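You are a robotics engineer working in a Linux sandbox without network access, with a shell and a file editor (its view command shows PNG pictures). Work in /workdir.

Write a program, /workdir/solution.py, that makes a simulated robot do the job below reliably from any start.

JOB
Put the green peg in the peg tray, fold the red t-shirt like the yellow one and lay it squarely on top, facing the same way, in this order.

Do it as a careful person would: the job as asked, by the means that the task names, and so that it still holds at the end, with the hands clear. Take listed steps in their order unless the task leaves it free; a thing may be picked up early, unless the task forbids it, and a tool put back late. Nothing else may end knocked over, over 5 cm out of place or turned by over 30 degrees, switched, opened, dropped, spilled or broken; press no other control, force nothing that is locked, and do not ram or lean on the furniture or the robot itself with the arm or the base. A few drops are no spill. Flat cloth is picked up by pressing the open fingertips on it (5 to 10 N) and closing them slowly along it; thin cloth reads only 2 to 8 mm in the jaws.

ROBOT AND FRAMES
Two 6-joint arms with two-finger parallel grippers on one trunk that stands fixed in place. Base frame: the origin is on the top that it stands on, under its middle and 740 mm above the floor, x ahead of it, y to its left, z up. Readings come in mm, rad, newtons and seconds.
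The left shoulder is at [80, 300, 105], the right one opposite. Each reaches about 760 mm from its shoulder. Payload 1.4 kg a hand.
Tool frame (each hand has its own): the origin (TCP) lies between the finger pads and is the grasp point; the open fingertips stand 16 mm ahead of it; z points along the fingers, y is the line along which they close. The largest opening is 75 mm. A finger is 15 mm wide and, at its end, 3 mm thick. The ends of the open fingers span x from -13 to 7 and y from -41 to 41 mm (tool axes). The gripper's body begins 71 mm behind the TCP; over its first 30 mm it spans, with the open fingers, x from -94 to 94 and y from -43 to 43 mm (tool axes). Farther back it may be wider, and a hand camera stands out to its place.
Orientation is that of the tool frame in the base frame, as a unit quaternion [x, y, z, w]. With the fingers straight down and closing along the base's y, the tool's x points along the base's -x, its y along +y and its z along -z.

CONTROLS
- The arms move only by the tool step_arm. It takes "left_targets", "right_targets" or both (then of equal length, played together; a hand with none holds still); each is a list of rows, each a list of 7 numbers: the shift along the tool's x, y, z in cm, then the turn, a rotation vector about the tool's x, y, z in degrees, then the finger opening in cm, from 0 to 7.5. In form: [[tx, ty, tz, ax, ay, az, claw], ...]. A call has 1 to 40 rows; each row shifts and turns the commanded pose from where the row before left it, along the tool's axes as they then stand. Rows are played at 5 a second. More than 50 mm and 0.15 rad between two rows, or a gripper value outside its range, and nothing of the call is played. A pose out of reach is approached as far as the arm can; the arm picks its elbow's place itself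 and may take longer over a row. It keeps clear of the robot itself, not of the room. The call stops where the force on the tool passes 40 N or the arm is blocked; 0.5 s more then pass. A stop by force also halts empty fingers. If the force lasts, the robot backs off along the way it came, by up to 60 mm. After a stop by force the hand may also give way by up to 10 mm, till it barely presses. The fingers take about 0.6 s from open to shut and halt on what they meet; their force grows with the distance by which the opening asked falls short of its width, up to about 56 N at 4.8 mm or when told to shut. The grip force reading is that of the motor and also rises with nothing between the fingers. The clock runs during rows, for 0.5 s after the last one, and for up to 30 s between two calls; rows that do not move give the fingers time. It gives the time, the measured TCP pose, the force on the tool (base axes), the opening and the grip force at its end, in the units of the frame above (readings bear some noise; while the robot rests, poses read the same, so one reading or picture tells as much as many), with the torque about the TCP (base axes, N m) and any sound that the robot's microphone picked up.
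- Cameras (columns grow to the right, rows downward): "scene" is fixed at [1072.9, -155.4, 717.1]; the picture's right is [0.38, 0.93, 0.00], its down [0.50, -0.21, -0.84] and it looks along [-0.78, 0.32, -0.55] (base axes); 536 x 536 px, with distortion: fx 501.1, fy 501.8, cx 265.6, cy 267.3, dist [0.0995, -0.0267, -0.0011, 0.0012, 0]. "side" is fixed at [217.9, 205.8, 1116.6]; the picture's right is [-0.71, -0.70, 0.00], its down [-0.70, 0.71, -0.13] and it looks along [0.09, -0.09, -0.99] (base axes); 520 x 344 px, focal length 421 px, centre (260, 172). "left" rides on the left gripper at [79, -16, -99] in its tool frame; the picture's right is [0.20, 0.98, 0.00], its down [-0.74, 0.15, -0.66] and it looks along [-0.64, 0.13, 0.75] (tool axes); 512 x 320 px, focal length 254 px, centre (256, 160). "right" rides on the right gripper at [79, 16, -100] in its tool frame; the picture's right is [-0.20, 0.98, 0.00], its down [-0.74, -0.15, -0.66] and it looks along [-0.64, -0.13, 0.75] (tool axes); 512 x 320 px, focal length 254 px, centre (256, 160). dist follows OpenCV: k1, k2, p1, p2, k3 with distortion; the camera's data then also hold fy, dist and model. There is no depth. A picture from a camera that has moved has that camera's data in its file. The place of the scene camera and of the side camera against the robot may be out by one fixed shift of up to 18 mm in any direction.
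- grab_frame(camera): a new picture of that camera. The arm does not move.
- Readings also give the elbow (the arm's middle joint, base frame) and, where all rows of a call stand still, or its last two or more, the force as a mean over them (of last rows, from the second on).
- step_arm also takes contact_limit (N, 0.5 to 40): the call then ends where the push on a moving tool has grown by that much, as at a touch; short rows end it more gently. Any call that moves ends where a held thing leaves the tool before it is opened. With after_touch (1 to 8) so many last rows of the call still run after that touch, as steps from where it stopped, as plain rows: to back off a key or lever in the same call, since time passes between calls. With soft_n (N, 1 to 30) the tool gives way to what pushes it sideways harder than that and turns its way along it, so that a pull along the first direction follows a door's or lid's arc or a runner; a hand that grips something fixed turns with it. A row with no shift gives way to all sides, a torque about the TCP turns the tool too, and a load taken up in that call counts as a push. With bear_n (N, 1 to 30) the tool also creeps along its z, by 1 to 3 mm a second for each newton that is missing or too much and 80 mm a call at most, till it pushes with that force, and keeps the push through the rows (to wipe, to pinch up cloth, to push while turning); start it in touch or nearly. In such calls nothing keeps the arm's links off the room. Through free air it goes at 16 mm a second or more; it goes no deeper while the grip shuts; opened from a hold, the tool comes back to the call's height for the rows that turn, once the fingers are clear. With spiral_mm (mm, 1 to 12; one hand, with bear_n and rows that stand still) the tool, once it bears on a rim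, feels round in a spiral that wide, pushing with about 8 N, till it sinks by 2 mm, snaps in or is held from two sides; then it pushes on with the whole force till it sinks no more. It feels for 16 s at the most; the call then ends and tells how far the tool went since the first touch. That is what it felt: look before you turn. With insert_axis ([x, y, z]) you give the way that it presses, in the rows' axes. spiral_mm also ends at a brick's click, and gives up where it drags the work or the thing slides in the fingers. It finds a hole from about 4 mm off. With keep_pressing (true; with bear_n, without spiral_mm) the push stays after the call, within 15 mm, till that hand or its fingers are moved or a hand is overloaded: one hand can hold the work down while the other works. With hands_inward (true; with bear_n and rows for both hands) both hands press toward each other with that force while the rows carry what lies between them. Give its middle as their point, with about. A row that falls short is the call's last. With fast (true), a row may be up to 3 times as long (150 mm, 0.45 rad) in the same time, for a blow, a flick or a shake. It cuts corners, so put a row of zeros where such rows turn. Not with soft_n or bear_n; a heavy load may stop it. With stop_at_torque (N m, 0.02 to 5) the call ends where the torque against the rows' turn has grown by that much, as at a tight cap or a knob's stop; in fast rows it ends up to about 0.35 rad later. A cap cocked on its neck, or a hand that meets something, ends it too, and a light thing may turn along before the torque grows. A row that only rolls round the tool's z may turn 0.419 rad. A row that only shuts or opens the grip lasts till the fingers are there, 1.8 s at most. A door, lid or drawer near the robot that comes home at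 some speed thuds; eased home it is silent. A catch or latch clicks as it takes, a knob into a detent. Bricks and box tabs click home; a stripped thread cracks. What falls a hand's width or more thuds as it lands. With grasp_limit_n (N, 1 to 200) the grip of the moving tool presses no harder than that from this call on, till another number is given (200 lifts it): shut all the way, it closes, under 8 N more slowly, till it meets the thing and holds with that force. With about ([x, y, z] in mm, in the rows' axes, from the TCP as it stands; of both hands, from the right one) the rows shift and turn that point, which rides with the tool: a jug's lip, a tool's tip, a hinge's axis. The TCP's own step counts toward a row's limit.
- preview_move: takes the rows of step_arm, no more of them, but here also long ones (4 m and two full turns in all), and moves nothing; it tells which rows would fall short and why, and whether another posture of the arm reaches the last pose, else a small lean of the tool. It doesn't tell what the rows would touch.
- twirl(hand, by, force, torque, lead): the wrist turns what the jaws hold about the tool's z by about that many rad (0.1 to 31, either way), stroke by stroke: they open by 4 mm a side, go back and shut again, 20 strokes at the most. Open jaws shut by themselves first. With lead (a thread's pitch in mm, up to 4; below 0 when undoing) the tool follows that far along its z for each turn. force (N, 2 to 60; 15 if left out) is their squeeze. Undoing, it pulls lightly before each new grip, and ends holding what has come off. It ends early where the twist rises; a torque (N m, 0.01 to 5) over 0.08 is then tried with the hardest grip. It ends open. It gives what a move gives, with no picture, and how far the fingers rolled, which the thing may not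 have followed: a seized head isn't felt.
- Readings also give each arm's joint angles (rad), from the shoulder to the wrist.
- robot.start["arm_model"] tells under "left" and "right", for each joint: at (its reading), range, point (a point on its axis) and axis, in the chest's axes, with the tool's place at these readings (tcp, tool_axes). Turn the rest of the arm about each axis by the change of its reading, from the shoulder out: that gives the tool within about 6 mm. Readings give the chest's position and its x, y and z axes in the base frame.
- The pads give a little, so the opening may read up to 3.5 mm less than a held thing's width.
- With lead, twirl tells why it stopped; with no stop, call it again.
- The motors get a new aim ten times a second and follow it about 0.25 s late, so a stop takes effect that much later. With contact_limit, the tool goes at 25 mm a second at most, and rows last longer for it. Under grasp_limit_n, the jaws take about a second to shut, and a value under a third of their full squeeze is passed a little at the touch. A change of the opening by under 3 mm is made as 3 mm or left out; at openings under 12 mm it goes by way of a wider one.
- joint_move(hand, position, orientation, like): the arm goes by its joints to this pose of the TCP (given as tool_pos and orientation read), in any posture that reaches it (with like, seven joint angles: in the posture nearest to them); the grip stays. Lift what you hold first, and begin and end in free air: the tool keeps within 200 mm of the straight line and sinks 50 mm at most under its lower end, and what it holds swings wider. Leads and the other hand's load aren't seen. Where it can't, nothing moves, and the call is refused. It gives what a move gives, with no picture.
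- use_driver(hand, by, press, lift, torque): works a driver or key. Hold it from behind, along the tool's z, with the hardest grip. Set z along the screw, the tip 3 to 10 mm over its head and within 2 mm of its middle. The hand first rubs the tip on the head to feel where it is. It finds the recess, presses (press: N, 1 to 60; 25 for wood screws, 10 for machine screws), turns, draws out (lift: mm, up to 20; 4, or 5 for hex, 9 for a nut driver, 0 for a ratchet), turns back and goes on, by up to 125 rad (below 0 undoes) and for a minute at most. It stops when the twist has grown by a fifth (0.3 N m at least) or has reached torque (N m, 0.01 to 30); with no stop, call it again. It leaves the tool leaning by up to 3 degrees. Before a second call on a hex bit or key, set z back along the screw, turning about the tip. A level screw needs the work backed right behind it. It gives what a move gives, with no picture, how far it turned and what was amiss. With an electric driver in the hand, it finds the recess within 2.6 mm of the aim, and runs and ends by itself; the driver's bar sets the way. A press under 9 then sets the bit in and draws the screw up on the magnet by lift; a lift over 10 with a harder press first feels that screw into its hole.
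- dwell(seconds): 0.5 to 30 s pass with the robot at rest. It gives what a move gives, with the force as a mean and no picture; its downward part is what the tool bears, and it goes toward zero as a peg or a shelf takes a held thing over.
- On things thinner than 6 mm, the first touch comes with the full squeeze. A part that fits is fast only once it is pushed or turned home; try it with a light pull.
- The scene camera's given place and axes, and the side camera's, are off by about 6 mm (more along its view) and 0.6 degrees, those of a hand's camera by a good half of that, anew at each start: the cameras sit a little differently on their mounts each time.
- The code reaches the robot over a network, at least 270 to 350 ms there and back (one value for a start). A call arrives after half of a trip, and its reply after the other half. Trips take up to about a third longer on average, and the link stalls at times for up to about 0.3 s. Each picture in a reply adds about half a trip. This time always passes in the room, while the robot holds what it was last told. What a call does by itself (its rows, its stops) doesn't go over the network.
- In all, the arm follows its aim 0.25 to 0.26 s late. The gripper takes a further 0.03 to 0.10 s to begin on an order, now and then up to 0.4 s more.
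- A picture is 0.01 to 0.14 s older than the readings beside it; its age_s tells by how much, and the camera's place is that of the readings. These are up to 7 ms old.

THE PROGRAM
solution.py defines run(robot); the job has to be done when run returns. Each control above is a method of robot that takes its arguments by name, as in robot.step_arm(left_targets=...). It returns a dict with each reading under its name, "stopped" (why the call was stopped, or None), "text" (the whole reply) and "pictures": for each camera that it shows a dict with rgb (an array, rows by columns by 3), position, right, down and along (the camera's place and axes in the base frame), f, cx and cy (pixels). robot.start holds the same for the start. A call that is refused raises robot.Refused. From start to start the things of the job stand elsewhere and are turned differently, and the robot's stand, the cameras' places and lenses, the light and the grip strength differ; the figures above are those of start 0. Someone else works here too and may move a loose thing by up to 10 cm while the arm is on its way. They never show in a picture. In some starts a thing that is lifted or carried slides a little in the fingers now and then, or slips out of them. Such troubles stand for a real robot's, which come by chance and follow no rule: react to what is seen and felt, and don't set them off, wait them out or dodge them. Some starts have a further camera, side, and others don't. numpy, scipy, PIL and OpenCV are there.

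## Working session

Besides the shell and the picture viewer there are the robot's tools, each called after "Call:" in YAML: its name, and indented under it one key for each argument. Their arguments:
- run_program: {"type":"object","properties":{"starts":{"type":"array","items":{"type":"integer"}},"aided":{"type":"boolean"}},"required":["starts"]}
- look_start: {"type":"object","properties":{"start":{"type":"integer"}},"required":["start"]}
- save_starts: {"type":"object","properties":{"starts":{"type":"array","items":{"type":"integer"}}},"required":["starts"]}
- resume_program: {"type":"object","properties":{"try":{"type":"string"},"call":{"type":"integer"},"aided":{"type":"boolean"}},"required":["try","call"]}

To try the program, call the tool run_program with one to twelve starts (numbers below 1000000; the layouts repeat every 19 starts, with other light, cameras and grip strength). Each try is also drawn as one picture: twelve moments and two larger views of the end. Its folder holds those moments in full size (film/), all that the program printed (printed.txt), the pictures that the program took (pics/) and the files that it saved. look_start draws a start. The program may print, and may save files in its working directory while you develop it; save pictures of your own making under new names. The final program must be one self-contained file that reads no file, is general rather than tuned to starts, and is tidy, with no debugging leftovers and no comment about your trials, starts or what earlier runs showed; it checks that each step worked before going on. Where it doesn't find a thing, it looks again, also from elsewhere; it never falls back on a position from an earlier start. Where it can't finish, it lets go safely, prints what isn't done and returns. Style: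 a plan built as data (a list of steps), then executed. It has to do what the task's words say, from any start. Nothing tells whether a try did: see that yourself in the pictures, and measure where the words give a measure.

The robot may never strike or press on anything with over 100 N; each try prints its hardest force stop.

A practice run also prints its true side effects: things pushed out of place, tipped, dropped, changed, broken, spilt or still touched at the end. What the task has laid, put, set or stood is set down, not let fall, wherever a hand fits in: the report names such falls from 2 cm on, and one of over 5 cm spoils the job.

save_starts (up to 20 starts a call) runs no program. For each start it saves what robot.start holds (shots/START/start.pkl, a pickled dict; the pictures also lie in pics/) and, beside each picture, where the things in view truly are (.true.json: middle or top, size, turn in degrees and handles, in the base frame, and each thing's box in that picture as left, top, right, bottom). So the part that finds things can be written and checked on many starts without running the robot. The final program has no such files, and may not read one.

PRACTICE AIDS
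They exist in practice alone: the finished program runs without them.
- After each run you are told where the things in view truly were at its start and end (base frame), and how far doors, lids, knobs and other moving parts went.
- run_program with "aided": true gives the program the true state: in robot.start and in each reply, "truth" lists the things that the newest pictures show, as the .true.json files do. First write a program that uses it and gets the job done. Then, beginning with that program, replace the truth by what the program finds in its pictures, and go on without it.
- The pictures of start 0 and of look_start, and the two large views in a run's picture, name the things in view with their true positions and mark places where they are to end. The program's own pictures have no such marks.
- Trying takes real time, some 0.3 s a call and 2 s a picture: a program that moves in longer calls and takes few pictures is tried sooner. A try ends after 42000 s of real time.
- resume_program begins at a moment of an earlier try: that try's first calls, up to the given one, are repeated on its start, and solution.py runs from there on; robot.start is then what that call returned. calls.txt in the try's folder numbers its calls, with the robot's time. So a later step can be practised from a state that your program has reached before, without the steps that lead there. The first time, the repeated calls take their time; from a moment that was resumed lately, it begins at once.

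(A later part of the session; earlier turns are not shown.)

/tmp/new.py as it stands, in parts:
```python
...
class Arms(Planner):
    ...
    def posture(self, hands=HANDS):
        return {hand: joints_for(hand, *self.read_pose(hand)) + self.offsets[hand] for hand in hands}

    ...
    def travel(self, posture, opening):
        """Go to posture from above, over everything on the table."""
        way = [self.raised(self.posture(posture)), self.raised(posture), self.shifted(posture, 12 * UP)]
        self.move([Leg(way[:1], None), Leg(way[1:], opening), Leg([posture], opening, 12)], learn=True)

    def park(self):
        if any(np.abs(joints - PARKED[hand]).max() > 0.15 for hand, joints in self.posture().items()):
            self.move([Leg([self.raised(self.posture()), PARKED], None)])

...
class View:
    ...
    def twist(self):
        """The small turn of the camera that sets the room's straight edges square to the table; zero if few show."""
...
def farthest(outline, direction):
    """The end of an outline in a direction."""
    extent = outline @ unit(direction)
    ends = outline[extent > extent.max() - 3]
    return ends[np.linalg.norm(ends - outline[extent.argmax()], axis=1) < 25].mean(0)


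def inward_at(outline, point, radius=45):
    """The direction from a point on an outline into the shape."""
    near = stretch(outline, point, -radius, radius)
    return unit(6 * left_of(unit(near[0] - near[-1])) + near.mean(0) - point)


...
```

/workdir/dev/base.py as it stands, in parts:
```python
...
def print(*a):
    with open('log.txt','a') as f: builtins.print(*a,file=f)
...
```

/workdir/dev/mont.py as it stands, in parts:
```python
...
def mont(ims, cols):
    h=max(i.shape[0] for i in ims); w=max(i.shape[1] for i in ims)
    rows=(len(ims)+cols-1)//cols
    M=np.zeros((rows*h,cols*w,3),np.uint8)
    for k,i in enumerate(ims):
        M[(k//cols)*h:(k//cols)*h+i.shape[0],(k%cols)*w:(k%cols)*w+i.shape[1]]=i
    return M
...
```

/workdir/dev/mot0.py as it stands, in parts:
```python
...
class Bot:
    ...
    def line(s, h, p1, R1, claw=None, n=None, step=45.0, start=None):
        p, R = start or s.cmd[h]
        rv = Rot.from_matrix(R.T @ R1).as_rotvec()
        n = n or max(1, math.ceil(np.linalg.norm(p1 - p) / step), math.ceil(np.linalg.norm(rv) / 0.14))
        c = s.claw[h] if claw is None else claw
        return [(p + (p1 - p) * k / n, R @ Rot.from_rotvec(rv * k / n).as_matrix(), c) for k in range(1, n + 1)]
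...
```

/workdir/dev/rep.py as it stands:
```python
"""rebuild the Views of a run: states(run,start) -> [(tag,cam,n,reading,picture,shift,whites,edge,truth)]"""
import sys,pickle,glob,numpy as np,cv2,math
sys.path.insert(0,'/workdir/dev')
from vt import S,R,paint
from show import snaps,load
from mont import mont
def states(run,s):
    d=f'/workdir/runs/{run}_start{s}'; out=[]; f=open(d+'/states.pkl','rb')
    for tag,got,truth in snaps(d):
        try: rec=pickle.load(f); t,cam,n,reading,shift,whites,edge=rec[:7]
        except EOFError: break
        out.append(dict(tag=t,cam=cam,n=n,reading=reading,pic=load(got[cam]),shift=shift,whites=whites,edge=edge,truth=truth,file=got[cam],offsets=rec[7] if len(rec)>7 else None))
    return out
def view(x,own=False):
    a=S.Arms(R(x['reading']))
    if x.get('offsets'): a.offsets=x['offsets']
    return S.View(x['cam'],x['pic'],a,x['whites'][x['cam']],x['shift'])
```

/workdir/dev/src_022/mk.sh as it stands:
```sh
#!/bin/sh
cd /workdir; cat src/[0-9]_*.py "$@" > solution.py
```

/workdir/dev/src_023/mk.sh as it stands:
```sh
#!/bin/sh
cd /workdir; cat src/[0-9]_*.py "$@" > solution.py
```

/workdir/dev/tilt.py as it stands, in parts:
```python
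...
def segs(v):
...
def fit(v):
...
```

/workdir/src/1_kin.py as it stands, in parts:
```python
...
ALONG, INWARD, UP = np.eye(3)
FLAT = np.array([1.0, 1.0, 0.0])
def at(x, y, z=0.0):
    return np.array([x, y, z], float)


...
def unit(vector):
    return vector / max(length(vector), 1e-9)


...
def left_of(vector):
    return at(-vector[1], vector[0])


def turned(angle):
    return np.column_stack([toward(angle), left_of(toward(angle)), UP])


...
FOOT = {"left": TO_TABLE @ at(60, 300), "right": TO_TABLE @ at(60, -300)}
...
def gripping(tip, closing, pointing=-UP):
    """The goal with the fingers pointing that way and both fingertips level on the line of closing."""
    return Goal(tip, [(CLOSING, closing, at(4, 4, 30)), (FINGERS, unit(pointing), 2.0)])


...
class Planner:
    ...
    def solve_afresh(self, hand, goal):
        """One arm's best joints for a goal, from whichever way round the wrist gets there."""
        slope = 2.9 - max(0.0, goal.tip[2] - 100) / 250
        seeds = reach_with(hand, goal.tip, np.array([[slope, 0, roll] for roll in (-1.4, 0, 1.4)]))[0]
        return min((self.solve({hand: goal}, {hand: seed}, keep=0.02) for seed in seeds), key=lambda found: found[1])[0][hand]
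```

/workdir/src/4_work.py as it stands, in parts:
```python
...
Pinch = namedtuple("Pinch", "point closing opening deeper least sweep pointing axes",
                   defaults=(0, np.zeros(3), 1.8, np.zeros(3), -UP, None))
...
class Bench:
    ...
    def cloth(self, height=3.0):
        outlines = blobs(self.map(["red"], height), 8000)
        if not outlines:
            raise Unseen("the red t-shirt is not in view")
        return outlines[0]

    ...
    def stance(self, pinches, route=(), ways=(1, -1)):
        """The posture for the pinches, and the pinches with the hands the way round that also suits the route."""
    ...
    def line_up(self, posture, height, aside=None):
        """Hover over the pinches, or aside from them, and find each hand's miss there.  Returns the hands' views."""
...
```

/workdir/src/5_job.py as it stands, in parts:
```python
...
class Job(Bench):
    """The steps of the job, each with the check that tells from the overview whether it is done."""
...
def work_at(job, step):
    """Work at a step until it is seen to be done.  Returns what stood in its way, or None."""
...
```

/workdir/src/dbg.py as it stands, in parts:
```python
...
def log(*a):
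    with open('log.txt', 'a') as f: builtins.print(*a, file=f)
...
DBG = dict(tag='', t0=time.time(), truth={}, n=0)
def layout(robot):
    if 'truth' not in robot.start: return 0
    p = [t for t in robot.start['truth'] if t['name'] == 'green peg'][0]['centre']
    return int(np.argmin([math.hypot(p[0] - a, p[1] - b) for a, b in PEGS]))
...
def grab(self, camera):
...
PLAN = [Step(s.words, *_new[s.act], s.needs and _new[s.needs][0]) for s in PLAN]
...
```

```bash
cd /workdir; python3 dev/fake2.py $(seq 0 18) > /tmp/o.txt; grep "WARN\|SETB\|SHORT\|Not done\|start\|STANCE [^sl]\|Error" /tmp/o.txt | cut -c1-220
cat > dev/r25.py <<'EOF'
def run(robot):
    n = layout(robot); job = Job(robot); arms = job.arms
    log('VARIANT', n)
    work_at(job, PLAN[0])
    DBG['tag'] = 'check'
    # floor views in other attitudes
    for roll, lean in ((0.0, 0.2), (0.9, 0.0), (-0.9, 0.0)):
        for hand, place in (("left", at(250, -380, 120)), ("right", at(40, -490, 130))):
            out = unit((place - FOOT[hand]) * FLAT)
            if hand == 'right': arms.park()
            q = arms.solve_afresh(hand, gripping(place, turned(roll) @ left_of(out), lean * out - UP))
            arms.travel({hand: q}, 75)
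            v = job.grab(hand); log('   RESID', hand, np.degrees(arms.posture()[hand][3:]), np.degrees(v.twist()))
        arms.park()
    log('   OFFSET', job.offset)
    outline = job.cloth(14)
    for hand, d in (('left', at(1, 0.5)), ('right', at(-1, -0.5))):
        p = farthest(outline, d); p = p + 15 * inward_at(outline, p)
        posture, job.pinches = job.stance({hand: Pinch(p + UP, INWARD, 55)})
        job.line_up(posture, 14); arms.park()
EOF
src/mk.sh src/dbg.py dev/r25.py; python3 dev/fake2.py -v 0 | grep -v "^     \|hinge" | tail -40 | cut -c1-170
```

```text
start 0 cpu 6.1 clock 206.1
start 1 cpu 6.4 clock 207.2
   STANCE put_peg left [   6. -282.    4.] tilt 5 off 14 slant 0.9
start 2 cpu 6.5 clock 212.5
   STANCE fetch_pile left [ 682.  -234.5   42. ] tilt 33 off 1 slant 0.0
start 3 cpu 6.7 clock 210.2
   STANCE fetch_pile left [ 728.  -184.5   42. ] tilt 34 off 1 slant 0.0
start 4 cpu 6.7 clock 205.5
start 5 cpu 6.6 clock 199.2
start 6 cpu 6.9 clock 215.7
   STANCE fetch_pile left [ 730. -181.   42.] tilt 34 off 1 slant 0.0
start 7 cpu 6.6 clock 210.9
   STANCE fetch_pile left [ 724.  -234.5   42. ] tilt 40 off 1 slant 0.0
start 8 cpu 6.6 clock 211.5
   STANCE fetch_pile left [ 756.  -175.7   42. ] tilt 38 off 1 slant 0.0
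start 9 cpu 6.6 clock 210.2
   STANCE fetch_pile left [ 688.  -234.5   42. ] tilt 34 off 1 slant 0.0
start 10 cpu 6.5 clock 220.0
start 11 cpu 6.1 clock 214.8
   STANCE fetch_pile left [ 734.  -177.5   42. ] tilt 34 off 1 slant 0.0
start 12 cpu 6.2 clock 200.4
start 13 cpu 6.3 clock 199.4
start 14 cpu 6.2 clock 206.3
start 15 cpu 6.9 clock 204.3
start 16 cpu 6.7 clock 206.8
start 17 cpu 6.7 clock 213.7
WARN open_heap OWN right [  19.9 -273.3  118.9]
start 18 cpu 6.2 clock 197.7
[16.6s real 1] put_peg rows 4
[18.1s real 1] put_peg rows 3
   again ['green'] (array([0., 0., 0.]), 0)
[19.7s real 1] put_peg rows 4
[25.8s real 1] put_peg rows 26
   again ('brown', 'blue') (array([0., 0., 0.]), 0)
[27.2s real 1] put_peg rows 3
[28.6s real 1] put_peg rows 3
[29.9s real 1] put_peg rows 2
[32.4s real 1] put_peg rows 8
[35.0s real 1] put_peg rows 9
   truth [[301, -132, 1], [256, -182, 1], [228, -214, 5], [349, -66, 1]] neck [190, -187, 1] open 0.24 top 73.0
   box ('brown', 'blue', 'green') Box(centre=array([676.,  78.,  30.]), angle=np.float64(-0.05432262728321824), size=(152.22735595703125, 87.7853775024414))
   pile [ 628. -228.   39.] 91 true [([635, -222, 31], 91.0), ([632, -223, 10], 88.0)]
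   done? put_peg True
[40.6s real 2] check rows 24
   RESID left [59.9  0.3 -0.2] [-0. -0.  0.]
[45.7s real 2] check rows 21
[48.3s real 2] check rows 9
   RESID right [68.6 -2.   1.3] [-0.  0.  0.]
[50.4s real 2] check rows 6
[56.0s real 2] check rows 24
   RESID left [ 62.5  31.8 -45.2] [-0. -0.  0.]
[61.1s real 2] check rows 21
[65.3s real 2] check rows 17
   RESID right [ 81.4  -0.3 -45.1] [ 0. -0. -0.]
[68.6s real 2] check rows 12
[74.6s real 2] check rows 26
   RESID left [ 61.6 -32.3  46.2] [-0. -0.  0.]
[80.1s real 2] check rows 23
[83.1s real 2] check rows 11
   RESID right [81.4  1.5 45.1] [-0.  -0.7 -0.2]
[85.4s real 2] check rows 7
   OFFSET [0. 0. 0.]
[89.0s real 2] check rows 14
   miss left [358.2 -69.9   1. ] -> [0. 0. 0.]
[92.3s real 2] check rows 12
[96.3s real 3] check rows 16
   miss right [ 188.2 -235.     1. ] -> [0. 0. 0.]
[100.0s real 3] check rows 14
```

Call:
run_program:
  starts: [0,1,3,4,5,6,7,9,10,12,14,16]
  aided: true

```text
start 0: the program ran to its end; ended at 117 s after 45 calls; force stops 0; side effects: none; picture: runs/025_start0/film.png
truly, at the start (base frame, mm): green peg middle [252.0, -82.0, 8.0], turned 65.0 degrees; peg tray top [421.0, 533.0, 5.0], turned 42.0 degrees; red t-shirt middle [318.0, 105.0, 26.0], its own corners (two of the hem, then the upper outer ends) [[306.0, 119.0, 1.0], [310.0, 52.0, 1.0], [313.0, 10.0, 5.0], [293.0, 200.0, 1.0]], the middle of its top edge [266.0, 2.0, 1.0], 24% lying open; folded yellow t-shirt middle [606.0, 292.0, 31.0], turned 46.0 degrees; folded blue t-shirt middle [605.0, 289.0, 10.0], turned 43.0 degrees; peg tray middle [421.0, 533.0, 15.0], turned 42.0 degrees; blue peg middle [410.0, 552.0, 13.0], turned 45.0 degrees
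truly, at the end (base frame, mm): green peg middle [438.0, 518.0, 13.0], turned -142.0 degrees; peg tray top [423.0, 531.0, 5.0], turned 41.0 degrees; red t-shirt middle [318.0, 105.0, 26.0], its own corners (two of the hem, then the upper outer ends) [[306.0, 119.0, 1.0], [310.0, 52.0, 1.0], [313.0, 10.0, 5.0], [293.0, 200.0, 1.0]], the middle of its top edge [266.0, 2.0, 1.0], 24% lying open; blue peg middle [412.0, 551.0, 13.0], turned 44.0 degrees; peg tray middle [423.0, 531.0, 15.0], turned 41.0 degrees

start 1: the program ran to its end; ended at 171 s after 62 calls; force stops 0; side effects: none; picture: runs/025_start1/film.png
truly, at the start (base frame, mm): green peg middle [206.0, -194.0, 8.0], turned 13.0 degrees; peg tray top [354.0, 400.0, 5.0], turned 45.0 degrees; red t-shirt middle [334.0, 126.0, 26.0], its own corners (two of the hem, then the upper outer ends) [[331.0, 145.0, 1.0], [298.0, 87.0, 1.0], [278.0, 50.0, 5.0], [365.0, 220.0, 1.0]], the middle of its top edge [235.0, 68.0, 1.0], 24% lying open; peg tray middle [354.0, 400.0, 15.0], turned 45.0 degrees; blue peg middle [342.0, 420.0, 13.0], turned 48.0 degrees; folded yellow t-shirt middle [573.0, 264.0, 31.0], turned 41.0 degrees; folded blue t-shirt middle [575.0, 263.0, 10.0], turned 38.0 degrees
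truly, at the end (base frame, mm): green peg middle [357.0, 390.0, 13.0], turned -135.0 degrees; peg tray top [354.0, 400.0, 5.0], turned 45.0 degrees; red t-shirt middle [334.0, 126.0, 26.0], its own corners (two of the hem, then the upper outer ends) [[331.0, 145.0, 1.0], [298.0, 87.0, 1.0], [278.0, 50.0, 5.0], [365.0, 220.0, 1.0]], the middle of its top edge [235.0, 68.0, 1.0], 24% lying open; blue peg middle [342.0, 420.0, 13.0], turned 48.0 degrees; peg tray middle [354.0, 400.0, 15.0], turned 45.0 degrees

start 3: the program ran to its end; ended at 116 s after 45 calls; force stops 0; side effects: none; picture: runs/025_start3/film.png
truly, at the start (base frame, mm): green peg middle [315.0, -24.0, 8.0], turned 12.0 degrees; peg tray top [390.0, 568.0, 5.0], turned 9.0 degrees; red t-shirt middle [294.0, 173.0, 26.0], its own corners (two of the hem, then the upper outer ends) [[281.0, 187.0, 1.0], [284.0, 121.0, 1.0], [287.0, 78.0, 5.0], [270.0, 269.0, 1.0]], the middle of its top edge [241.0, 71.0, 1.0], 24% lying open; peg tray middle [390.0, 568.0, 15.0], turned 9.0 degrees; folded yellow t-shirt middle [660.0, 421.0, 31.0], turned 41.0 degrees; folded blue t-shirt middle [661.0, 420.0, 10.0], turned 39.0 degrees; blue peg middle [391.0, 590.0, 13.0], turned 12.0 degrees
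truly, at the end (base frame, mm): green peg middle [393.0, 541.0, 13.0], turned 5.0 degrees; peg tray top [390.0, 563.0, 5.0], turned 8.0 degrees; red t-shirt middle [294.0, 173.0, 26.0], its own corners (two of the hem, then the upper outer ends) [[281.0, 187.0, 1.0], [284.0, 121.0, 1.0], [287.0, 78.0, 5.0], [270.0, 269.0, 1.0]], the middle of its top edge [241.0, 71.0, 1.0], 24% lying open; blue peg middle [390.0, 587.0, 13.0], turned 10.0 degrees; peg tray middle [390.0, 563.0, 15.0], turned 8.0 degrees

start 4: the program ran to its end; ended at 117 s after 45 calls; force stops 0; side effects: none; picture: runs/025_start4/film.png
truly, at the start (base frame, mm): green peg middle [235.0, -58.0, 8.0], turned 9.0 degrees; peg tray top [349.0, 503.0, 5.0], turned 50.0 degrees; red t-shirt middle [322.0, 81.0, 26.0], its own corners (two of the hem, then the upper outer ends) [[316.0, 99.0, 1.0], [296.0, 35.0, 1.0], [283.0, -5.0, 5.0], [333.0, 179.0, 1.0]], the middle of its top edge [237.0, 4.0, 1.0], 24% lying open; peg tray middle [349.0, 503.0, 15.0], turned 50.0 degrees; folded yellow t-shirt middle [615.0, 364.0, 31.0], turned 46.0 degrees; folded blue t-shirt middle [614.0, 361.0, 10.0], turned 43.0 degrees; blue peg middle [336.0, 521.0, 13.0], turned 53.0 degrees
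truly, at the end (base frame, mm): green peg middle [366.0, 491.0, 13.0], turned 49.0 degrees; peg tray top [351.0, 502.0, 5.0], turned 50.0 degrees; red t-shirt middle [323.0, 81.0, 26.0], its own corners (two of the hem, then the upper outer ends) [[316.0, 99.0, 1.0], [296.0, 35.0, 1.0], [284.0, -5.0, 5.0], [333.0, 179.0, 1.0]], the middle of its top edge [234.0, 0.0, 2.0], 24% lying open; blue peg middle [337.0, 520.0, 13.0], turned 53.0 degrees; peg tray middle [351.0, 502.0, 15.0], turned 50.0 degrees

start 5: the program ran to its end; ended at 113 s after 44 calls; force stops 0; side effects: none; picture: runs/025_start5/film.png
truly, at the start (base frame, mm): green peg middle [181.0, -95.0, 8.0], turned 174.0 degrees; peg tray top [321.0, 423.0, 5.0], turned 76.0 degrees; red t-shirt middle [230.0, 71.0, 26.0], its own corners (two of the hem, then the upper outer ends) [[219.0, 87.0, 1.0], [213.0, 20.0, 1.0], [210.0, -22.0, 5.0], [219.0, 169.0, 1.0]], the middle of its top edge [163.0, -23.0, 1.0], 24% lying open; folded yellow t-shirt middle [541.0, 309.0, 31.0], turned 52.0 degrees; folded blue t-shirt middle [536.0, 304.0, 10.0], turned 50.0 degrees; peg tray middle [321.0, 423.0, 15.0], turned 76.0 degrees; blue peg middle [301.0, 433.0, 13.0], turned 79.0 degrees
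truly, at the end (base frame, mm): green peg middle [338.0, 422.0, 13.0], turned -103.0 degrees; peg tray top [321.0, 423.0, 5.0], turned 76.0 degrees; red t-shirt middle [230.0, 71.0, 26.0], its own corners (two of the hem, then the upper outer ends) [[219.0, 87.0, 1.0], [213.0, 20.0, 1.0], [210.0, -22.0, 5.0], [219.0, 169.0, 1.0]], the middle of its top edge [163.0, -23.0, 1.0], 24% lying open; blue peg middle [301.0, 433.0, 13.0], turned 79.0 degrees; peg tray middle [321.0, 423.0, 15.0], turned 76.0 degrees

start 6: the program ran to its end; ended at 122 s after 44 calls; force stops 0; side effects: none; picture: runs/025_start6/film.png
truly, at the start (base frame, mm): green peg middle [191.0, -144.0, 8.0], turned 41.0 degrees; peg tray top [422.0, 605.0, 5.0], turned 17.0 degrees; red t-shirt middle [394.0, 234.0, 26.0], its own corners (two of the hem, then the upper outer ends) [[389.0, 253.0, 1.0], [361.0, 192.0, 1.0], [344.0, 153.0, 5.0], [416.0, 331.0, 1.0]], the middle of its top edge [300.0, 168.0, 1.0], 24% lying open; folded yellow t-shirt middle [658.0, 424.0, 31.0], turned 53.0 degrees; folded blue t-shirt middle [652.0, 419.0, 10.0], turned 50.0 degrees; peg tray middle [422.0, 605.0, 15.0], turned 17.0 degrees; blue peg middle [420.0, 627.0, 13.0], turned 20.0 degrees
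truly, at the end (base frame, mm): green peg middle [432.0, 591.0, 13.0], turned -165.0 degrees; peg tray top [422.0, 604.0, 5.0], turned 17.0 degrees; red t-shirt middle [394.0, 234.0, 26.0], its own corners (two of the hem, then the upper outer ends) [[389.0, 253.0, 1.0], [361.0, 192.0, 1.0], [344.0, 153.0, 5.0], [416.0, 331.0, 1.0]], the middle of its top edge [300.0, 168.0, 1.0], 24% lying open; blue peg middle [420.0, 627.0, 13.0], turned 20.0 degrees; peg tray middle [422.0, 604.0, 15.0], turned 17.0 degrees

start 7: the program ran to its end; ended at 112 s after 45 calls; force stops 0; side effects: none; picture: runs/025_start7/film.png
truly, at the start (base frame, mm): green peg middle [225.0, 153.0, 8.0], turned -87.0 degrees; peg tray top [386.0, 538.0, 5.0], turned 30.0 degrees; red t-shirt middle [406.0, 141.0, 26.0], its own corners (two of the hem, then the upper outer ends) [[400.0, 159.0, 1.0], [377.0, 96.0, 1.0], [363.0, 56.0, 5.0], [420.0, 239.0, 1.0]], the middle of its top edge [317.0, 67.0, 1.0], 24% lying open; peg tray middle [386.0, 538.0, 15.0], turned 30.0 degrees; blue peg middle [379.0, 560.0, 13.0], turned 33.0 degrees; folded yellow t-shirt middle [691.0, 381.0, 31.0], turned 52.0 degrees; folded blue t-shirt middle [685.0, 376.0, 10.0], turned 50.0 degrees
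truly, at the end (base frame, mm): green peg middle [380.0, 540.0, 13.0], turned 27.0 degrees; peg tray top [386.0, 538.0, 5.0], turned 30.0 degrees; red t-shirt middle [406.0, 141.0, 26.0], its own corners (two of the hem, then the upper outer ends) [[400.0, 159.0, 1.0], [377.0, 96.0, 1.0], [363.0, 56.0, 5.0], [420.0, 239.0, 1.0]], the middle of its top edge [317.0, 67.0, 1.0], 24% lying open; blue peg middle [376.0, 564.0, 13.0], turned 30.0 degrees; peg tray middle [386.0, 538.0, 15.0], turned 30.0 degrees

start 9: the program ran to its end; ended at 116 s after 45 calls; force stops 0; side effects: none; picture: runs/025_start9/film.png
truly, at the start (base frame, mm): green peg middle [317.0, -69.0, 8.0], turned -4.0 degrees; peg tray top [485.0, 485.0, 5.0], turned 32.0 degrees; red t-shirt middle [353.0, 203.0, 26.0], its own corners (two of the hem, then the upper outer ends) [[342.0, 218.0, 1.0], [336.0, 152.0, 1.0], [334.0, 110.0, 5.0], [341.0, 301.0, 1.0]], the middle of its top edge [287.0, 109.0, 1.0], 24% lying open; peg tray middle [485.0, 485.0, 15.0], turned 32.0 degrees; blue peg middle [477.0, 506.0, 13.0], turned 35.0 degrees; folded yellow t-shirt middle [676.0, 366.0, 31.0], turned 45.0 degrees; folded blue t-shirt middle [675.0, 363.0, 10.0], turned 43.0 degrees
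truly, at the end (base frame, mm): green peg middle [496.0, 477.0, 13.0], turned 32.0 degrees; peg tray top [485.0, 485.0, 5.0], turned 32.0 degrees; red t-shirt middle [353.0, 203.0, 26.0], its own corners (two of the hem, then the upper outer ends) [[342.0, 218.0, 1.0], [336.0, 152.0, 1.0], [334.0, 110.0, 5.0], [341.0, 301.0, 1.0]], the middle of its top edge [287.0, 109.0, 1.0], 24% lying open; blue peg middle [477.0, 506.0, 13.0], turned 35.0 degrees; peg tray middle [485.0, 485.0, 15.0], turned 32.0 degrees

start 10: the program ran to its end; ended at 119 s after 44 calls; force stops 0; side effects: none; picture: runs/025_start10/film.png
truly, at the start (base frame, mm): green peg middle [196.0, -209.0, 8.0], turned 64.0 degrees; peg tray top [485.0, 513.0, 5.0], turned 62.0 degrees; red t-shirt middle [347.0, 131.0, 26.0], its own corners (two of the hem, then the upper outer ends) [[336.0, 147.0, 1.0], [332.0, 80.0, 1.0], [330.0, 38.0, 5.0], [334.0, 229.0, 1.0]], the middle of its top edge [283.0, 36.0, 1.0], 24% lying open; folded yellow t-shirt middle [562.0, 252.0, 31.0], turned 49.0 degrees; folded blue t-shirt middle [558.0, 249.0, 10.0], turned 47.0 degrees; peg tray middle [485.0, 513.0, 15.0], turned 62.0 degrees; blue peg middle [468.0, 528.0, 13.0], turned 65.0 degrees
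truly, at the end (base frame, mm): green peg middle [503.0, 506.0, 13.0], turned -120.0 degrees; peg tray top [487.0, 512.0, 5.0], turned 62.0 degrees; red t-shirt middle [347.0, 131.0, 26.0], its own corners (two of the hem, then the upper outer ends) [[336.0, 147.0, 1.0], [332.0, 80.0, 1.0], [330.0, 38.0, 5.0], [334.0, 229.0, 1.0]], the middle of its top edge [283.0, 36.0, 1.0], 24% lying open; blue peg middle [469.0, 528.0, 13.0], turned 65.0 degrees; peg tray middle [487.0, 512.0, 15.0], turned 62.0 degrees

start 12: the program ran to its end; ended at 112 s after 44 calls; force stops 0; side effects: none; picture: runs/025_start12/film.png
truly, at the start (base frame, mm): green peg middle [165.0, 81.0, 8.0], turned -24.0 degrees; peg tray top [386.0, 547.0, 5.0], turned 71.0 degrees; red t-shirt middle [341.0, 133.0, 26.0], its own corners (two of the hem, then the upper outer ends) [[329.0, 149.0, 1.0], [327.0, 82.0, 1.0], [326.0, 40.0, 5.0], [324.0, 231.0, 1.0]], the middle of its top edge [279.0, 36.0, 1.0], 24% lying open; folded yellow t-shirt middle [608.0, 310.0, 31.0], turned 43.0 degrees; folded blue t-shirt middle [608.0, 308.0, 10.0], turned 41.0 degrees; peg tray middle [386.0, 547.0, 15.0], turned 71.0 degrees; blue peg middle [367.0, 559.0, 13.0], turned 74.0 degrees
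truly, at the end (base frame, mm): green peg middle [400.0, 552.0, 13.0], turned 74.0 degrees; peg tray top [386.0, 547.0, 5.0], turned 71.0 degrees; red t-shirt middle [341.0, 133.0, 26.0], its own corners (two of the hem, then the upper outer ends) [[329.0, 149.0, 1.0], [327.0, 82.0, 1.0], [326.0, 40.0, 5.0], [324.0, 231.0, 1.0]], the middle of its top edge [279.0, 36.0, 1.0], 24% lying open; blue peg middle [367.0, 559.0, 13.0], turned 74.0 degrees; peg tray middle [386.0, 547.0, 15.0], turned 71.0 degrees

start 14: the program ran to its end; ended at 114 s after 45 calls; force stops 0; side effects: none; picture: runs/025_start14/film.png
truly, at the start (base frame, mm): green peg middle [156.0, -32.0, 8.0], turned -65.0 degrees; peg tray top [375.0, 478.0, 5.0], turned 38.0 degrees; red t-shirt middle [390.0, 152.0, 26.0], its own corners (two of the hem, then the upper outer ends) [[387.0, 170.0, 1.0], [355.0, 111.0, 1.0], [336.0, 74.0, 5.0], [419.0, 246.0, 1.0]], the middle of its top edge [293.0, 91.0, 1.0], 24% lying open; peg tray middle [375.0, 478.0, 15.0], turned 38.0 degrees; blue peg middle [365.0, 498.0, 13.0], turned 41.0 degrees; folded yellow t-shirt middle [643.0, 351.0, 31.0], turned 48.0 degrees; folded blue t-shirt middle [640.0, 348.0, 10.0], turned 45.0 degrees
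truly, at the end (base frame, mm): green peg middle [391.0, 458.0, 13.0], turned 36.0 degrees; peg tray top [378.0, 475.0, 5.0], turned 37.0 degrees; red t-shirt middle [390.0, 152.0, 26.0], its own corners (two of the hem, then the upper outer ends) [[387.0, 170.0, 1.0], [355.0, 111.0, 1.0], [336.0, 74.0, 5.0], [419.0, 246.0, 1.0]], the middle of its top edge [293.0, 91.0, 1.0], 24% lying open; blue peg middle [369.0, 496.0, 13.0], turned 40.0 degrees; peg tray middle [378.0, 475.0, 15.0], turned 37.0 degrees

start 16: the program ran to its end; ended at 119 s after 47 calls; force stops 0; side effects: none; picture: runs/025_start16/film.png
truly, at the start (base frame, mm): green peg middle [233.0, -151.0, 8.0], turned -134.0 degrees; peg tray top [401.0, 396.0, 5.0], turned 48.0 degrees; red t-shirt middle [354.0, 79.0, 26.0], its own corners (two of the hem, then the upper outer ends) [[345.0, 96.0, 1.0], [333.0, 30.0, 1.0], [326.0, -12.0, 5.0], [353.0, 178.0, 1.0]], the middle of its top edge [279.0, -8.0, 1.0], 24% lying open; peg tray middle [401.0, 396.0, 15.0], turned 48.0 degrees; blue peg middle [388.0, 415.0, 13.0], turned 51.0 degrees; folded yellow t-shirt middle [578.0, 270.0, 31.0], turned 44.0 degrees; folded blue t-shirt middle [578.0, 267.0, 10.0], turned 42.0 degrees
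truly, at the end (base frame, mm): green peg middle [412.0, 394.0, 13.0], turned -133.0 degrees; peg tray top [401.0, 396.0, 5.0], turned 48.0 degrees; red t-shirt middle [354.0, 79.0, 26.0], its own corners (two of the hem, then the upper outer ends) [[345.0, 96.0, 1.0], [333.0, 30.0, 1.0], [326.0, -12.0, 5.0], [353.0, 178.0, 1.0]], the middle of its top edge [279.0, -8.0, 1.0], 24% lying open; blue peg middle [388.0, 415.0, 13.0], turned 51.0 degrees; peg tray middle [401.0, 396.0, 15.0], turned 48.0 degrees
```

```bash
cd /workdir; for s in 0 1 3 4 5 6 7 9 10 12 14 16; do echo "== $s"; grep "wrist\|RESID\|OFFSET\|miss\|again\|SETB\|blind" runs/025_start$s/log.txt | cut -c1-150 | sed 's/array//g' | paste -sd'|' | sed 's/   / /g; s/RESID/\n  R/g;s/OFFSET/\n  OFF/'; done
```

```text
== 0
 wrist left [ 0. 0.8 -2.3]| wrist right [ 1.2 -0.1  3.6]| blind side -1.079| blind scene -1.044| again ['green'] (([-8., -8.,  0.]), 0)| again ['green'] (([0., 0., 0.]), 0)| again ('brown', 'blue') (([ -2., -16., 0.]), -2)| 
  R left [59.3  0.6 -0.2] [ 0.1 -0.4 -0.1]| 
  R right [69.5 -1.5  0.6] [ 0.  -0.2 -0.2]| 
  R left [ 61.7  31.9 -45.2] [-0. -0. -0.]| 
  R right [ 81. -0.4 -45.9] [-0.2 -0.4 -0.2]| 
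  R left [ 61.5 -32.1  45.6] [ 0.4 -0.8  0.3]| 
  R right [81.1  0.5 45.8] [-0.1  0. 0. ]| 
  OFF [ -7.2 -12.8 0. ]| miss left [357.6 -56.2 1. ] -> [-1.9  0. 0. ]| miss right [ 194.9 -219.2  1. ] -> [-7.8  5.9  0. ]
== 1
 wrist left [0. 0. 0.]| wrist right [-3. 0.7  0.8]| blind side -1.076| blind scene -1.06| again ['green'] (([-4., -8.,  0.]), 0)| again ['green'] (([0., 2., 0.]), 0)| SETBACK act a pose was out of reach| again ['green'] (([-4., -6.,  0.]), 0)| again ['green'] (([0., 0., 0.]), 0)| SETBACK act a pose was out of reach| again ['green'] (([-4., -6.,  0.]), 0)| again ['green'] (([0., 0., 0.]), 0)| again ('brown', 'blue') (([ -2., -13., 0.]), -2)| 
  R left [57.3 -1.2 -1.2] [-0.5 -1. 0.9]| 
  R right [70.1 -1.4 -1.3] [-0.1 -0.2 -0.3]| 
  R left [ 61.5  32.8 -45.9] [-0. -0.  0.]| 
  R right [ 77.5 3.3 -47.7] [-0.3 -0.1 -0.2]| 
  R left [ 58.9 -31.8  44.9] [ 0. -0.  0.]| 
  R right [77.8 -3.3 47.7] [-0.5  0. 0. ]| 
  OFF [ -4. -10. 0.]| miss left [425.2 -92.2 1. ] -> [1.9 4.  0. ]| miss right [ 201.4 -149.5  1. ] -> [3.9 0.  0. ]
== 3
 wrist left [0. 0. 0.]| wrist right [-1.7 -0.1  0.7]| blind side -1.08| blind scene -1.057| again ['green'] (([ 16., -20., 0.]), -2)| again ['green'] (([0., 0., 0.]), 0)| again ('brown', 'blue') (([ -8., -12., 0.]), -2)| 
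  R left [58.6 -1.9 -0.7] [-0.  0.  0.]| 
  R right [69.4 -1.1  0.3] [ 0.3 -0.  -0.2]| 
  R left [ 61.8  32.1 -45.3] [-0.  0.  0.]| 
  R right [ 78.8 2.3 -47.3] [ 0.2 -0.4 -0.2]| 
  R left [ 61.3 -31.8  45.3] [-0.  0.  0.]| 
  R right [78.5 -2.1 47.4] [-0.3  0.  -0.1]| 
  OFF [  9.6 -20.8 0. ]| miss left [387.7 9.4 1. ] -> [-1.9  0. 0. ]| miss right [ 224.4 -151.7  1. ] -> [9.7 0.1 0. ]
== 4
 wrist left [ 3.9 -0.1  1.2]| wrist right [-0.4  2.2  0.7]| blind side -1.08| blind scene -1.027| again ['green'] (([-16.,  14., 0.]), 0)| again ['green'] (([-4.,  2.,  0.]), 0)| again ('brown', 'blue') (([-2.,  4.,  0.]), 0)| 
  R left [58.2 -1.7 -1.8] [ 0.  -0.6  0.3]| 
  R right [69.5  1.3  0.6] [-0.2  0.1 -0.2]| 
  R left [ 61.7  31.6 -45.1] [ 0. -0. -0.]| 
  R right [ 79.8 0.8 -46.8] [-0.2 -0.3 -0.2]| 
  R left [ 61.8 -31.6  45.1] [ 0.4 -0.2  0.4]| 
  R right [79.7 -0.9 46.9] [-0.3  0.  -0.1]| 
  OFF [-16.8  14.4 0. ]| miss left [360.7 -88.8 1. ] -> [-0.  4.  0.]| miss right [ 155.8 -188.4  1. ] -> [ 7.8 -3.9  0. ]
== 5
 wrist left [-2.4  1.7  3.1]| wrist right [-3.2 -0.4  2. ]| blind side -1.076| blind scene -1.042| again ['green'] (([4., 0., 0.]), 0)| again ['green'] (([0., 0., 0.]), 0)| again ('brown', 'blue') (([ 4., -2.,  0.]), 0)| 
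  R left [57.9 -1.9  1.5] [ 0.2 -0.3 -0.3]| 
  R right [69.7 -1.3  0.8] [ 0.  -0.  -0.2]| 
  R left [ 61.3  32.4 -45.3] [ 0. -0. -0.]| 
  R right [ 77.4 3.5 -48. ] [ 0.1 -0.5 -0.1]| 
  R left [ 60.9 -31.5  45. ] [ 0.2 -0.5  0.2]| 
  R right [77.5 -3.5 47.7] [-0.3  0.3  0. ]| 
  OFF [ 4.8 -0.8  0. ]| miss left [298.8 -27.9 1. ] -> [-1.9  0. 0. ]| miss right [ 117.6 -166.5  1. ] -> [-7.8 -4.1  0. ]
== 6
 wrist left [-0.1 -0.5  0.4]| wrist right [-3.4 -1.1 -0.7]| blind side -1.078| blind scene -1.052| again ['green'] (([10., -4.,  0.]), 0)| again ['green'] (([-2.,  0.,  0.]), 0)| again ('brown', 'blue') (([  6., -12., 0.]), -4)| 
  R left [59.  -1.7 -0.4] [-0.2 -0.3 -0.2]| 
  R right [69.6 -1.3 -1.3] [-0.2 -0.2 -0.3]| 
  R left [ 61.6  31.5 -45.1] [ 0.  0. -0.]| 
  R right [ 77.3 3.7 -47.9] [ 0.1 -0.7 -0.1]| 
  R left [ 61.9 -32.7  45.3] [-0.6 -0.3  0.3]| 
  R right [77.4 -3.6 47.8] [-0.2  0.1  0.1]| 
  OFF [ 8.8 -8. 0. ]| miss left [539.8 -49.8 1. ] -> [1.9 2.  0. ]| miss right [ 320.2 -125.2  1. ] -> [ 5.  -3.8  0. ]
== 7
 wrist left [0. 0. 0.]| wrist right [ 3.5 -1.6  3.9]| blind side -1.077| blind scene -1.038| again ['green'] (([26.,  2.,  0.]), 0)| again ['green'] (([-4.,  0.,  0.]), 0)| again ('brown', 'blue') (([-13.,  13., 0.]), 2)| 
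  R left [58.8  1.5  1. ] [-0.  0. -0.]| 
  R right [69.4 -1.1  1.1] [ 0.2 -0.  -0.4]| 
  R left [ 60.9  31.8 -45.3] [ 0.  0. -0.]| 
  R right [ 81.7  -0.9 -45.6] [-0.1 -0.1 -0.4]| 
  R left [ 61.  -31.9  45.5] [-0.  0. -0.]| 
  R right [82.6  0.7 45.3] [-0.  -0.  -0.2]| 
  OFF [12.4  6.8  0. ]| miss left [ 483.7 -114.2  1. ] -> [-3.9 -2. 0. ]| miss right [ 270.3 -205.5  1. ] -> [-13.5 7.9 0. ]
== 9
 wrist left [ 5.1 -0.7  0.9]| wrist right [1.7 0.4 1.7]| blind side -1.077| blind scene -1.059| again ['green'] (([-20., 8., 0.]), 2)| again ['green'] (([-2.,  0.,  0.]), -4)| again ('brown', 'blue') (([-3.,  0.,  0.]), 0)| 
  R left [59.3  1.3 -1.4] [ 0.  -0.4 -0. ]| 
  R right [70.1 -1.3  0.5] [ 0.  -0.2 -0.2]| 
  R left [ 61.7  32.2 -45.2] [-0. -0. -0.]| 
  R right [ 81.6  -0.7 -45.8] [-0.4 -0.  -0.3]| 
  R left [ 61.3 -31.4  45.1] [ 0.1 -0.2  0.4]| 
  R right [81.4  0.7 45.8] [-0.2 -0.1  0. ]| 
  OFF [-18.8 6.4 0. ]| miss left [451.9  -7.5 1. ] -> [1.9 6.  0. ]| miss right [ 266.4 -149.2  1. ] -> [ 3.8 -4. 0. ]
== 10
 wrist left [-0.8 -0.2 -1.4]| wrist right [1.5 1.2 3.9]| blind side -1.075| blind scene -1.06| again ['green'] (([-12., 8., 0.]), -2)| again ['green'] (([-6., -2.,  0.]), 0)| again ('brown', 'blue') (([ 5., -1.,  0.]), -2)| 
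  R left [58.6 -2.2  1.3] [ 0.2 -0.5 -0.1]| 
  R right [69.3 -1.3  0.6] [ 0.1 -0.1 -0.2]| 
  R left [ 61.6  32.4 -45.3] [ 0. -0. -0.]| 
  R right [ 81.1  -0.8 -45.8] [-0.1 -0.3 -0.2]| 
  R left [ 60.9 -32.4  45.1] [ 0.3 -0.4  0.4]| 
  R right [81.5  0.7 45.9] [-0.1 -0.  -0. ]| 
  OFF [-12.4 4.4 0. ]| miss left [396.2 -70.4 1. ] -> [11.6  5.9  0. ]| miss right [ 216.  -212.6  1. ] -> [ 0.1 20. 0. ]
== 12
 wrist left [0. 0. 0.]| wrist right [-1.7 -2.7  1.4]| blind side -1.079| blind scene -1.065| again ['green'] (([8., 4., 0.]), -6)| again ['green'] (([ 2., -2.,  0.]), 0)| again ('brown', 'blue') (([ 3., 11.,  0.]), -2)| 
  R left [57.7 -2. 2.2] [-0.5  0.6  3.2]| 
  R right [69.2 -1.2  0.5] [-0. 0.1 -0.2]| 
  R left [ 60.7  32.1 -45.3] [-0.  0.  0.]| 
  R right [ 78.7 2.  -47.2] [-0.1  0.1 -0.2]| 
  R left [ 60.4 -31.2  45.5] [1.5 0.3 3.2]| 
  R right [78.5 -1.8 47.2] [-0.5  0.4  0. ]| 
  OFF [9.2 6.  0. ]| miss left [405.6 -57.1 1. ] -> [-5.9  6. 0. ]| miss right [ 231.4 -203.7  1. ] -> [ -7.8 -10.  0. ]
== 14
 wrist left [ 0.4 -1.1  2.2]| wrist right [-2.2  0.9  0.7]| blind side -1.078| blind scene -1.039| again ['green'] (([-2., -6.,  0.]), -2)| again ['green'] (([0., 0., 0.]), 0)| again ('brown', 'blue') (([-3., -7.,  0.]), 0)| 
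  R left [58.5 -1.5 -0.7] [ 0.2 -0.5  0. ]| 
  R right [69.6 -1.3  0.6] [-0.2 -0.  -0.2]| 
  R left [ 61.5  31.2 -45.4] [ 0. -0. -0.]| 
  R right [ 78.1 2.5 -47.4] [-0.2 -0.2 -0.2]| 
  R left [ 60.5 -31.5  45.2] [0.5 0.2 0.4]| 
  R right [78.  -2.4 47. ] [-0.3  0.3 -0. ]| 
  OFF [-2.8 -7.6  0. ]| miss left [ 480.4 -109.8  1. ] -> [-3.9  2. 0. ]| miss right [ 259.8 -172.4  1. ] -> [1.9 0.  0. ]
== 16
 wrist left [ 0.9 -0.3  0.6]| wrist right [ 4.9 -0.1 -2.2]| blind side -1.079| blind scene -1.049| again ['green'] (([ 0., 22.,  0.]), 0)| again ['green'] (([14.,  0.,  0.]), 0)| again ['green'] (([-4.,  0.,  0.]), 0)| again ('brown', 'blue') (([1., 5., 0.]), -2)| 
  R left [57.3  0.9 -0.8] [ 0.3 -0.2 -0.2]| 
  R right [69.5 -1.4 -0.7] [-0.1  0.1 -0.4]| 
  R left [ 60.9  31.6 -45.1] [ 0. -0. -0.]| 
  R right [ 82.3 1.3 -46.8] [-0.3 -0.1 -0.4]| 
  R left [ 61.4 -32.1  45. ] [-0.  -0.2  0.5]| 
  R right [82.2 -1.2 46.8] [-0. 0.4 -0.2]| 
  OFF [ 8.4 19.6  0. ]| miss left [ 392.9 -104.7  1. ] -> [-5.8  0. 0. ]| miss right [ 196.7 -229.8  1. ] -> [-23.3 7.8 0. ]
```

```bash
cd /workdir; cat > /tmp/v.py <<'EOF'
import sys; sys.path.insert(0,'/workdir/dev')
from tilt import *
ims=[]
for s in (1,3,7,12,0,5):
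    st=states('025',s); x=[x for x in st if x['cam']=='left'][0]; v=view(x); p,n,m,ss=fit(v); print(s,p.round(1),n,m)
    im=v.picture['rgb'][:,:,::-1].copy()
    for q in segs(v): cv2.line(im,tuple(q[2].astype(int).tolist()),tuple(q[3].astype(int).tolist()),(0,0,255),1)
    for q in ss: cv2.line(im,tuple(q[2].astype(int).tolist()),tuple(q[3].astype(int).tolist()),(0,255,0),1)
    ims.append(im)
cv2.imwrite('/workdir/dev/o.png',mont(ims,3))
EOF
python3 /tmp/v.py; grep -B12 -A3 "SETBACK" runs/025_start1/log.txt | head -60 | cut -c1-330
```

```text
1 [-0.3 -0.7  1.1] 37 44
3 [-1.9  1.   0.6] 26 31
7 [-1.4  2.7 -3.3] 40 46
12 [-1.1  1.   3.3] 51 61
0 [-0.2  0.8  2.3] 64 72
5 [-1.7 -3.6 -1.4] 57 68
   box ['green'] Box(centre=array([   6., -276.,   12.]), angle=np.float64(-0.5677028537788827), size=(100.95637512207031, 22.039100646972656))
   STANCE put_peg left [   6. -276.    4.] tilt 4 off 12 slant 0.9
[20.2s real 48] put_peg rows 37  
     left at [  11.8 -287.4   68.3] err [-6.  -3.9  2.3] jerr [ 0.  -0.5  0.3 -1.8 -1.  -0.1] tilt 12 open 71.9 F [-2.3  9.7 -1.7]
   again ['green'] (array([-4., -8.,  0.]), 0)
[22.5s real 53] put_peg rows 4  
     left at [  -5.8 -290.6   43.9] err [-7.8 -6.6  9.9] jerr [-0.1 -1.2  0.3 -2.2 -0.5 -0.1] tilt 9 open 52.1 F [-2.5  8.3 -1. ]
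[24.2s real 56] put_peg rows 3  
     left at [   3.  -282.2   27.3] err [1.  1.8 3.3] jerr [ 0.1 -0.5  0.1  0.4 -0.4 -0.2] tilt 6 open 52.1 F [-2.3  9.7 -1.5]
   again ['green'] (array([0., 2., 0.]), 0)
[26.3s real 61] put_peg rows 5  ["left hand out of reach, approached as far as the arm can: row 3 (row 3: the arm would meet the robot's body; short by 5.0 mm and 0.017 rad)"]
     left at [  -2.6 -287.1    9.8] err [-4.6 -3.1  5.8] jerr [-0.  -1.3  1.2 -1.7 -0.5  1. ] tilt 6 open 52.1 F [-1.2  2.2  1.7]
   SETBACK act a pose was out of reach
[28.6s real 66] put_peg rows 7  
     left at [   1.1 -287.1   93.7] err [  3.8   0.  -21.3] jerr [ 0.2  2.1  0.6 -0.2  0.2 -1. ] tilt 15 open 39.6 F [ 0.1 -4.  -1.6]
     right at [-130.9 -536.   255.3] err [-0.4 -0.4  4.8] jerr [-0.1 -0.7  0.1 -0.7  0.  -0.1] tilt 48 open 40.3 F [2.1 0.9 4.3]
--
   pile [ 596. -208.   39.] 86 true [([592, -218, 31], 86.0), ([593, -221, 10], 83.0)]
   done? put_peg False
== put_peg call 16
   box ['green'] Box(centre=array([  -2., -280.,   12.]), angle=np.float64(-0.8949282532360634), size=(99.9076919555664, 23.69865608215332))
[45.6s real 109] put_peg rows 37  
     left at [   3.6 -293.8   61.6] err [-3.1 -2.9 -4.4] jerr [ 0.1 -0.6  2.2 -2.9 -0.7 -1. ] tilt 12 open 70.6 F [-1.2  8.8 -2. ]
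   again ['green'] (array([-4., -6.,  0.]), 0)
[47.9s real 116] put_peg rows 4  
     left at [  -5.9 -283.5   32.1] err [ 0.1  2.5 -1.9] jerr [ 0.  -0.1  0.4  0.2 -0.5  0.3] tilt 6 open 51.8 F [-2.   9.5 -2.8]
   again ['green'] (array([0., 0., 0.]), 0)
[50.0s real 122] put_peg rows 6  ["left hand out of reach, approached as far as the arm can: row 3 (row 3: the arm would meet the robot's body; short by 4.0 mm and 0.0 rad)"]
     left at [  -9.7 -289.9   13.2] err [-3.7 -3.9  9.2] jerr [ 0.  -1.4  0.7 -1.3 -0.2  0.2] tilt 6 open 51.8 F [-0.1  1.4  2.2]
   SETBACK act a pose was out of reach
[52.4s real 127] put_peg rows 7  
     left at [  -4.3 -294.8   97.6] err [  5.5  -4.8 -17.4] jerr [ 0.8  1.2  1.7 -1.7  0.  -0.5] tilt 15 open 39.9 F [ 0.6 -0.7 -1.8]
     right at [-142.4 -534.9  246. ] err [-0.5 -0.2  3.2] jerr [ 0.1 -0.5 -0.  -0.3 -0.3  0. ] tilt 45 open 40.3 F [ 2.4 -0.2  1.8]
```

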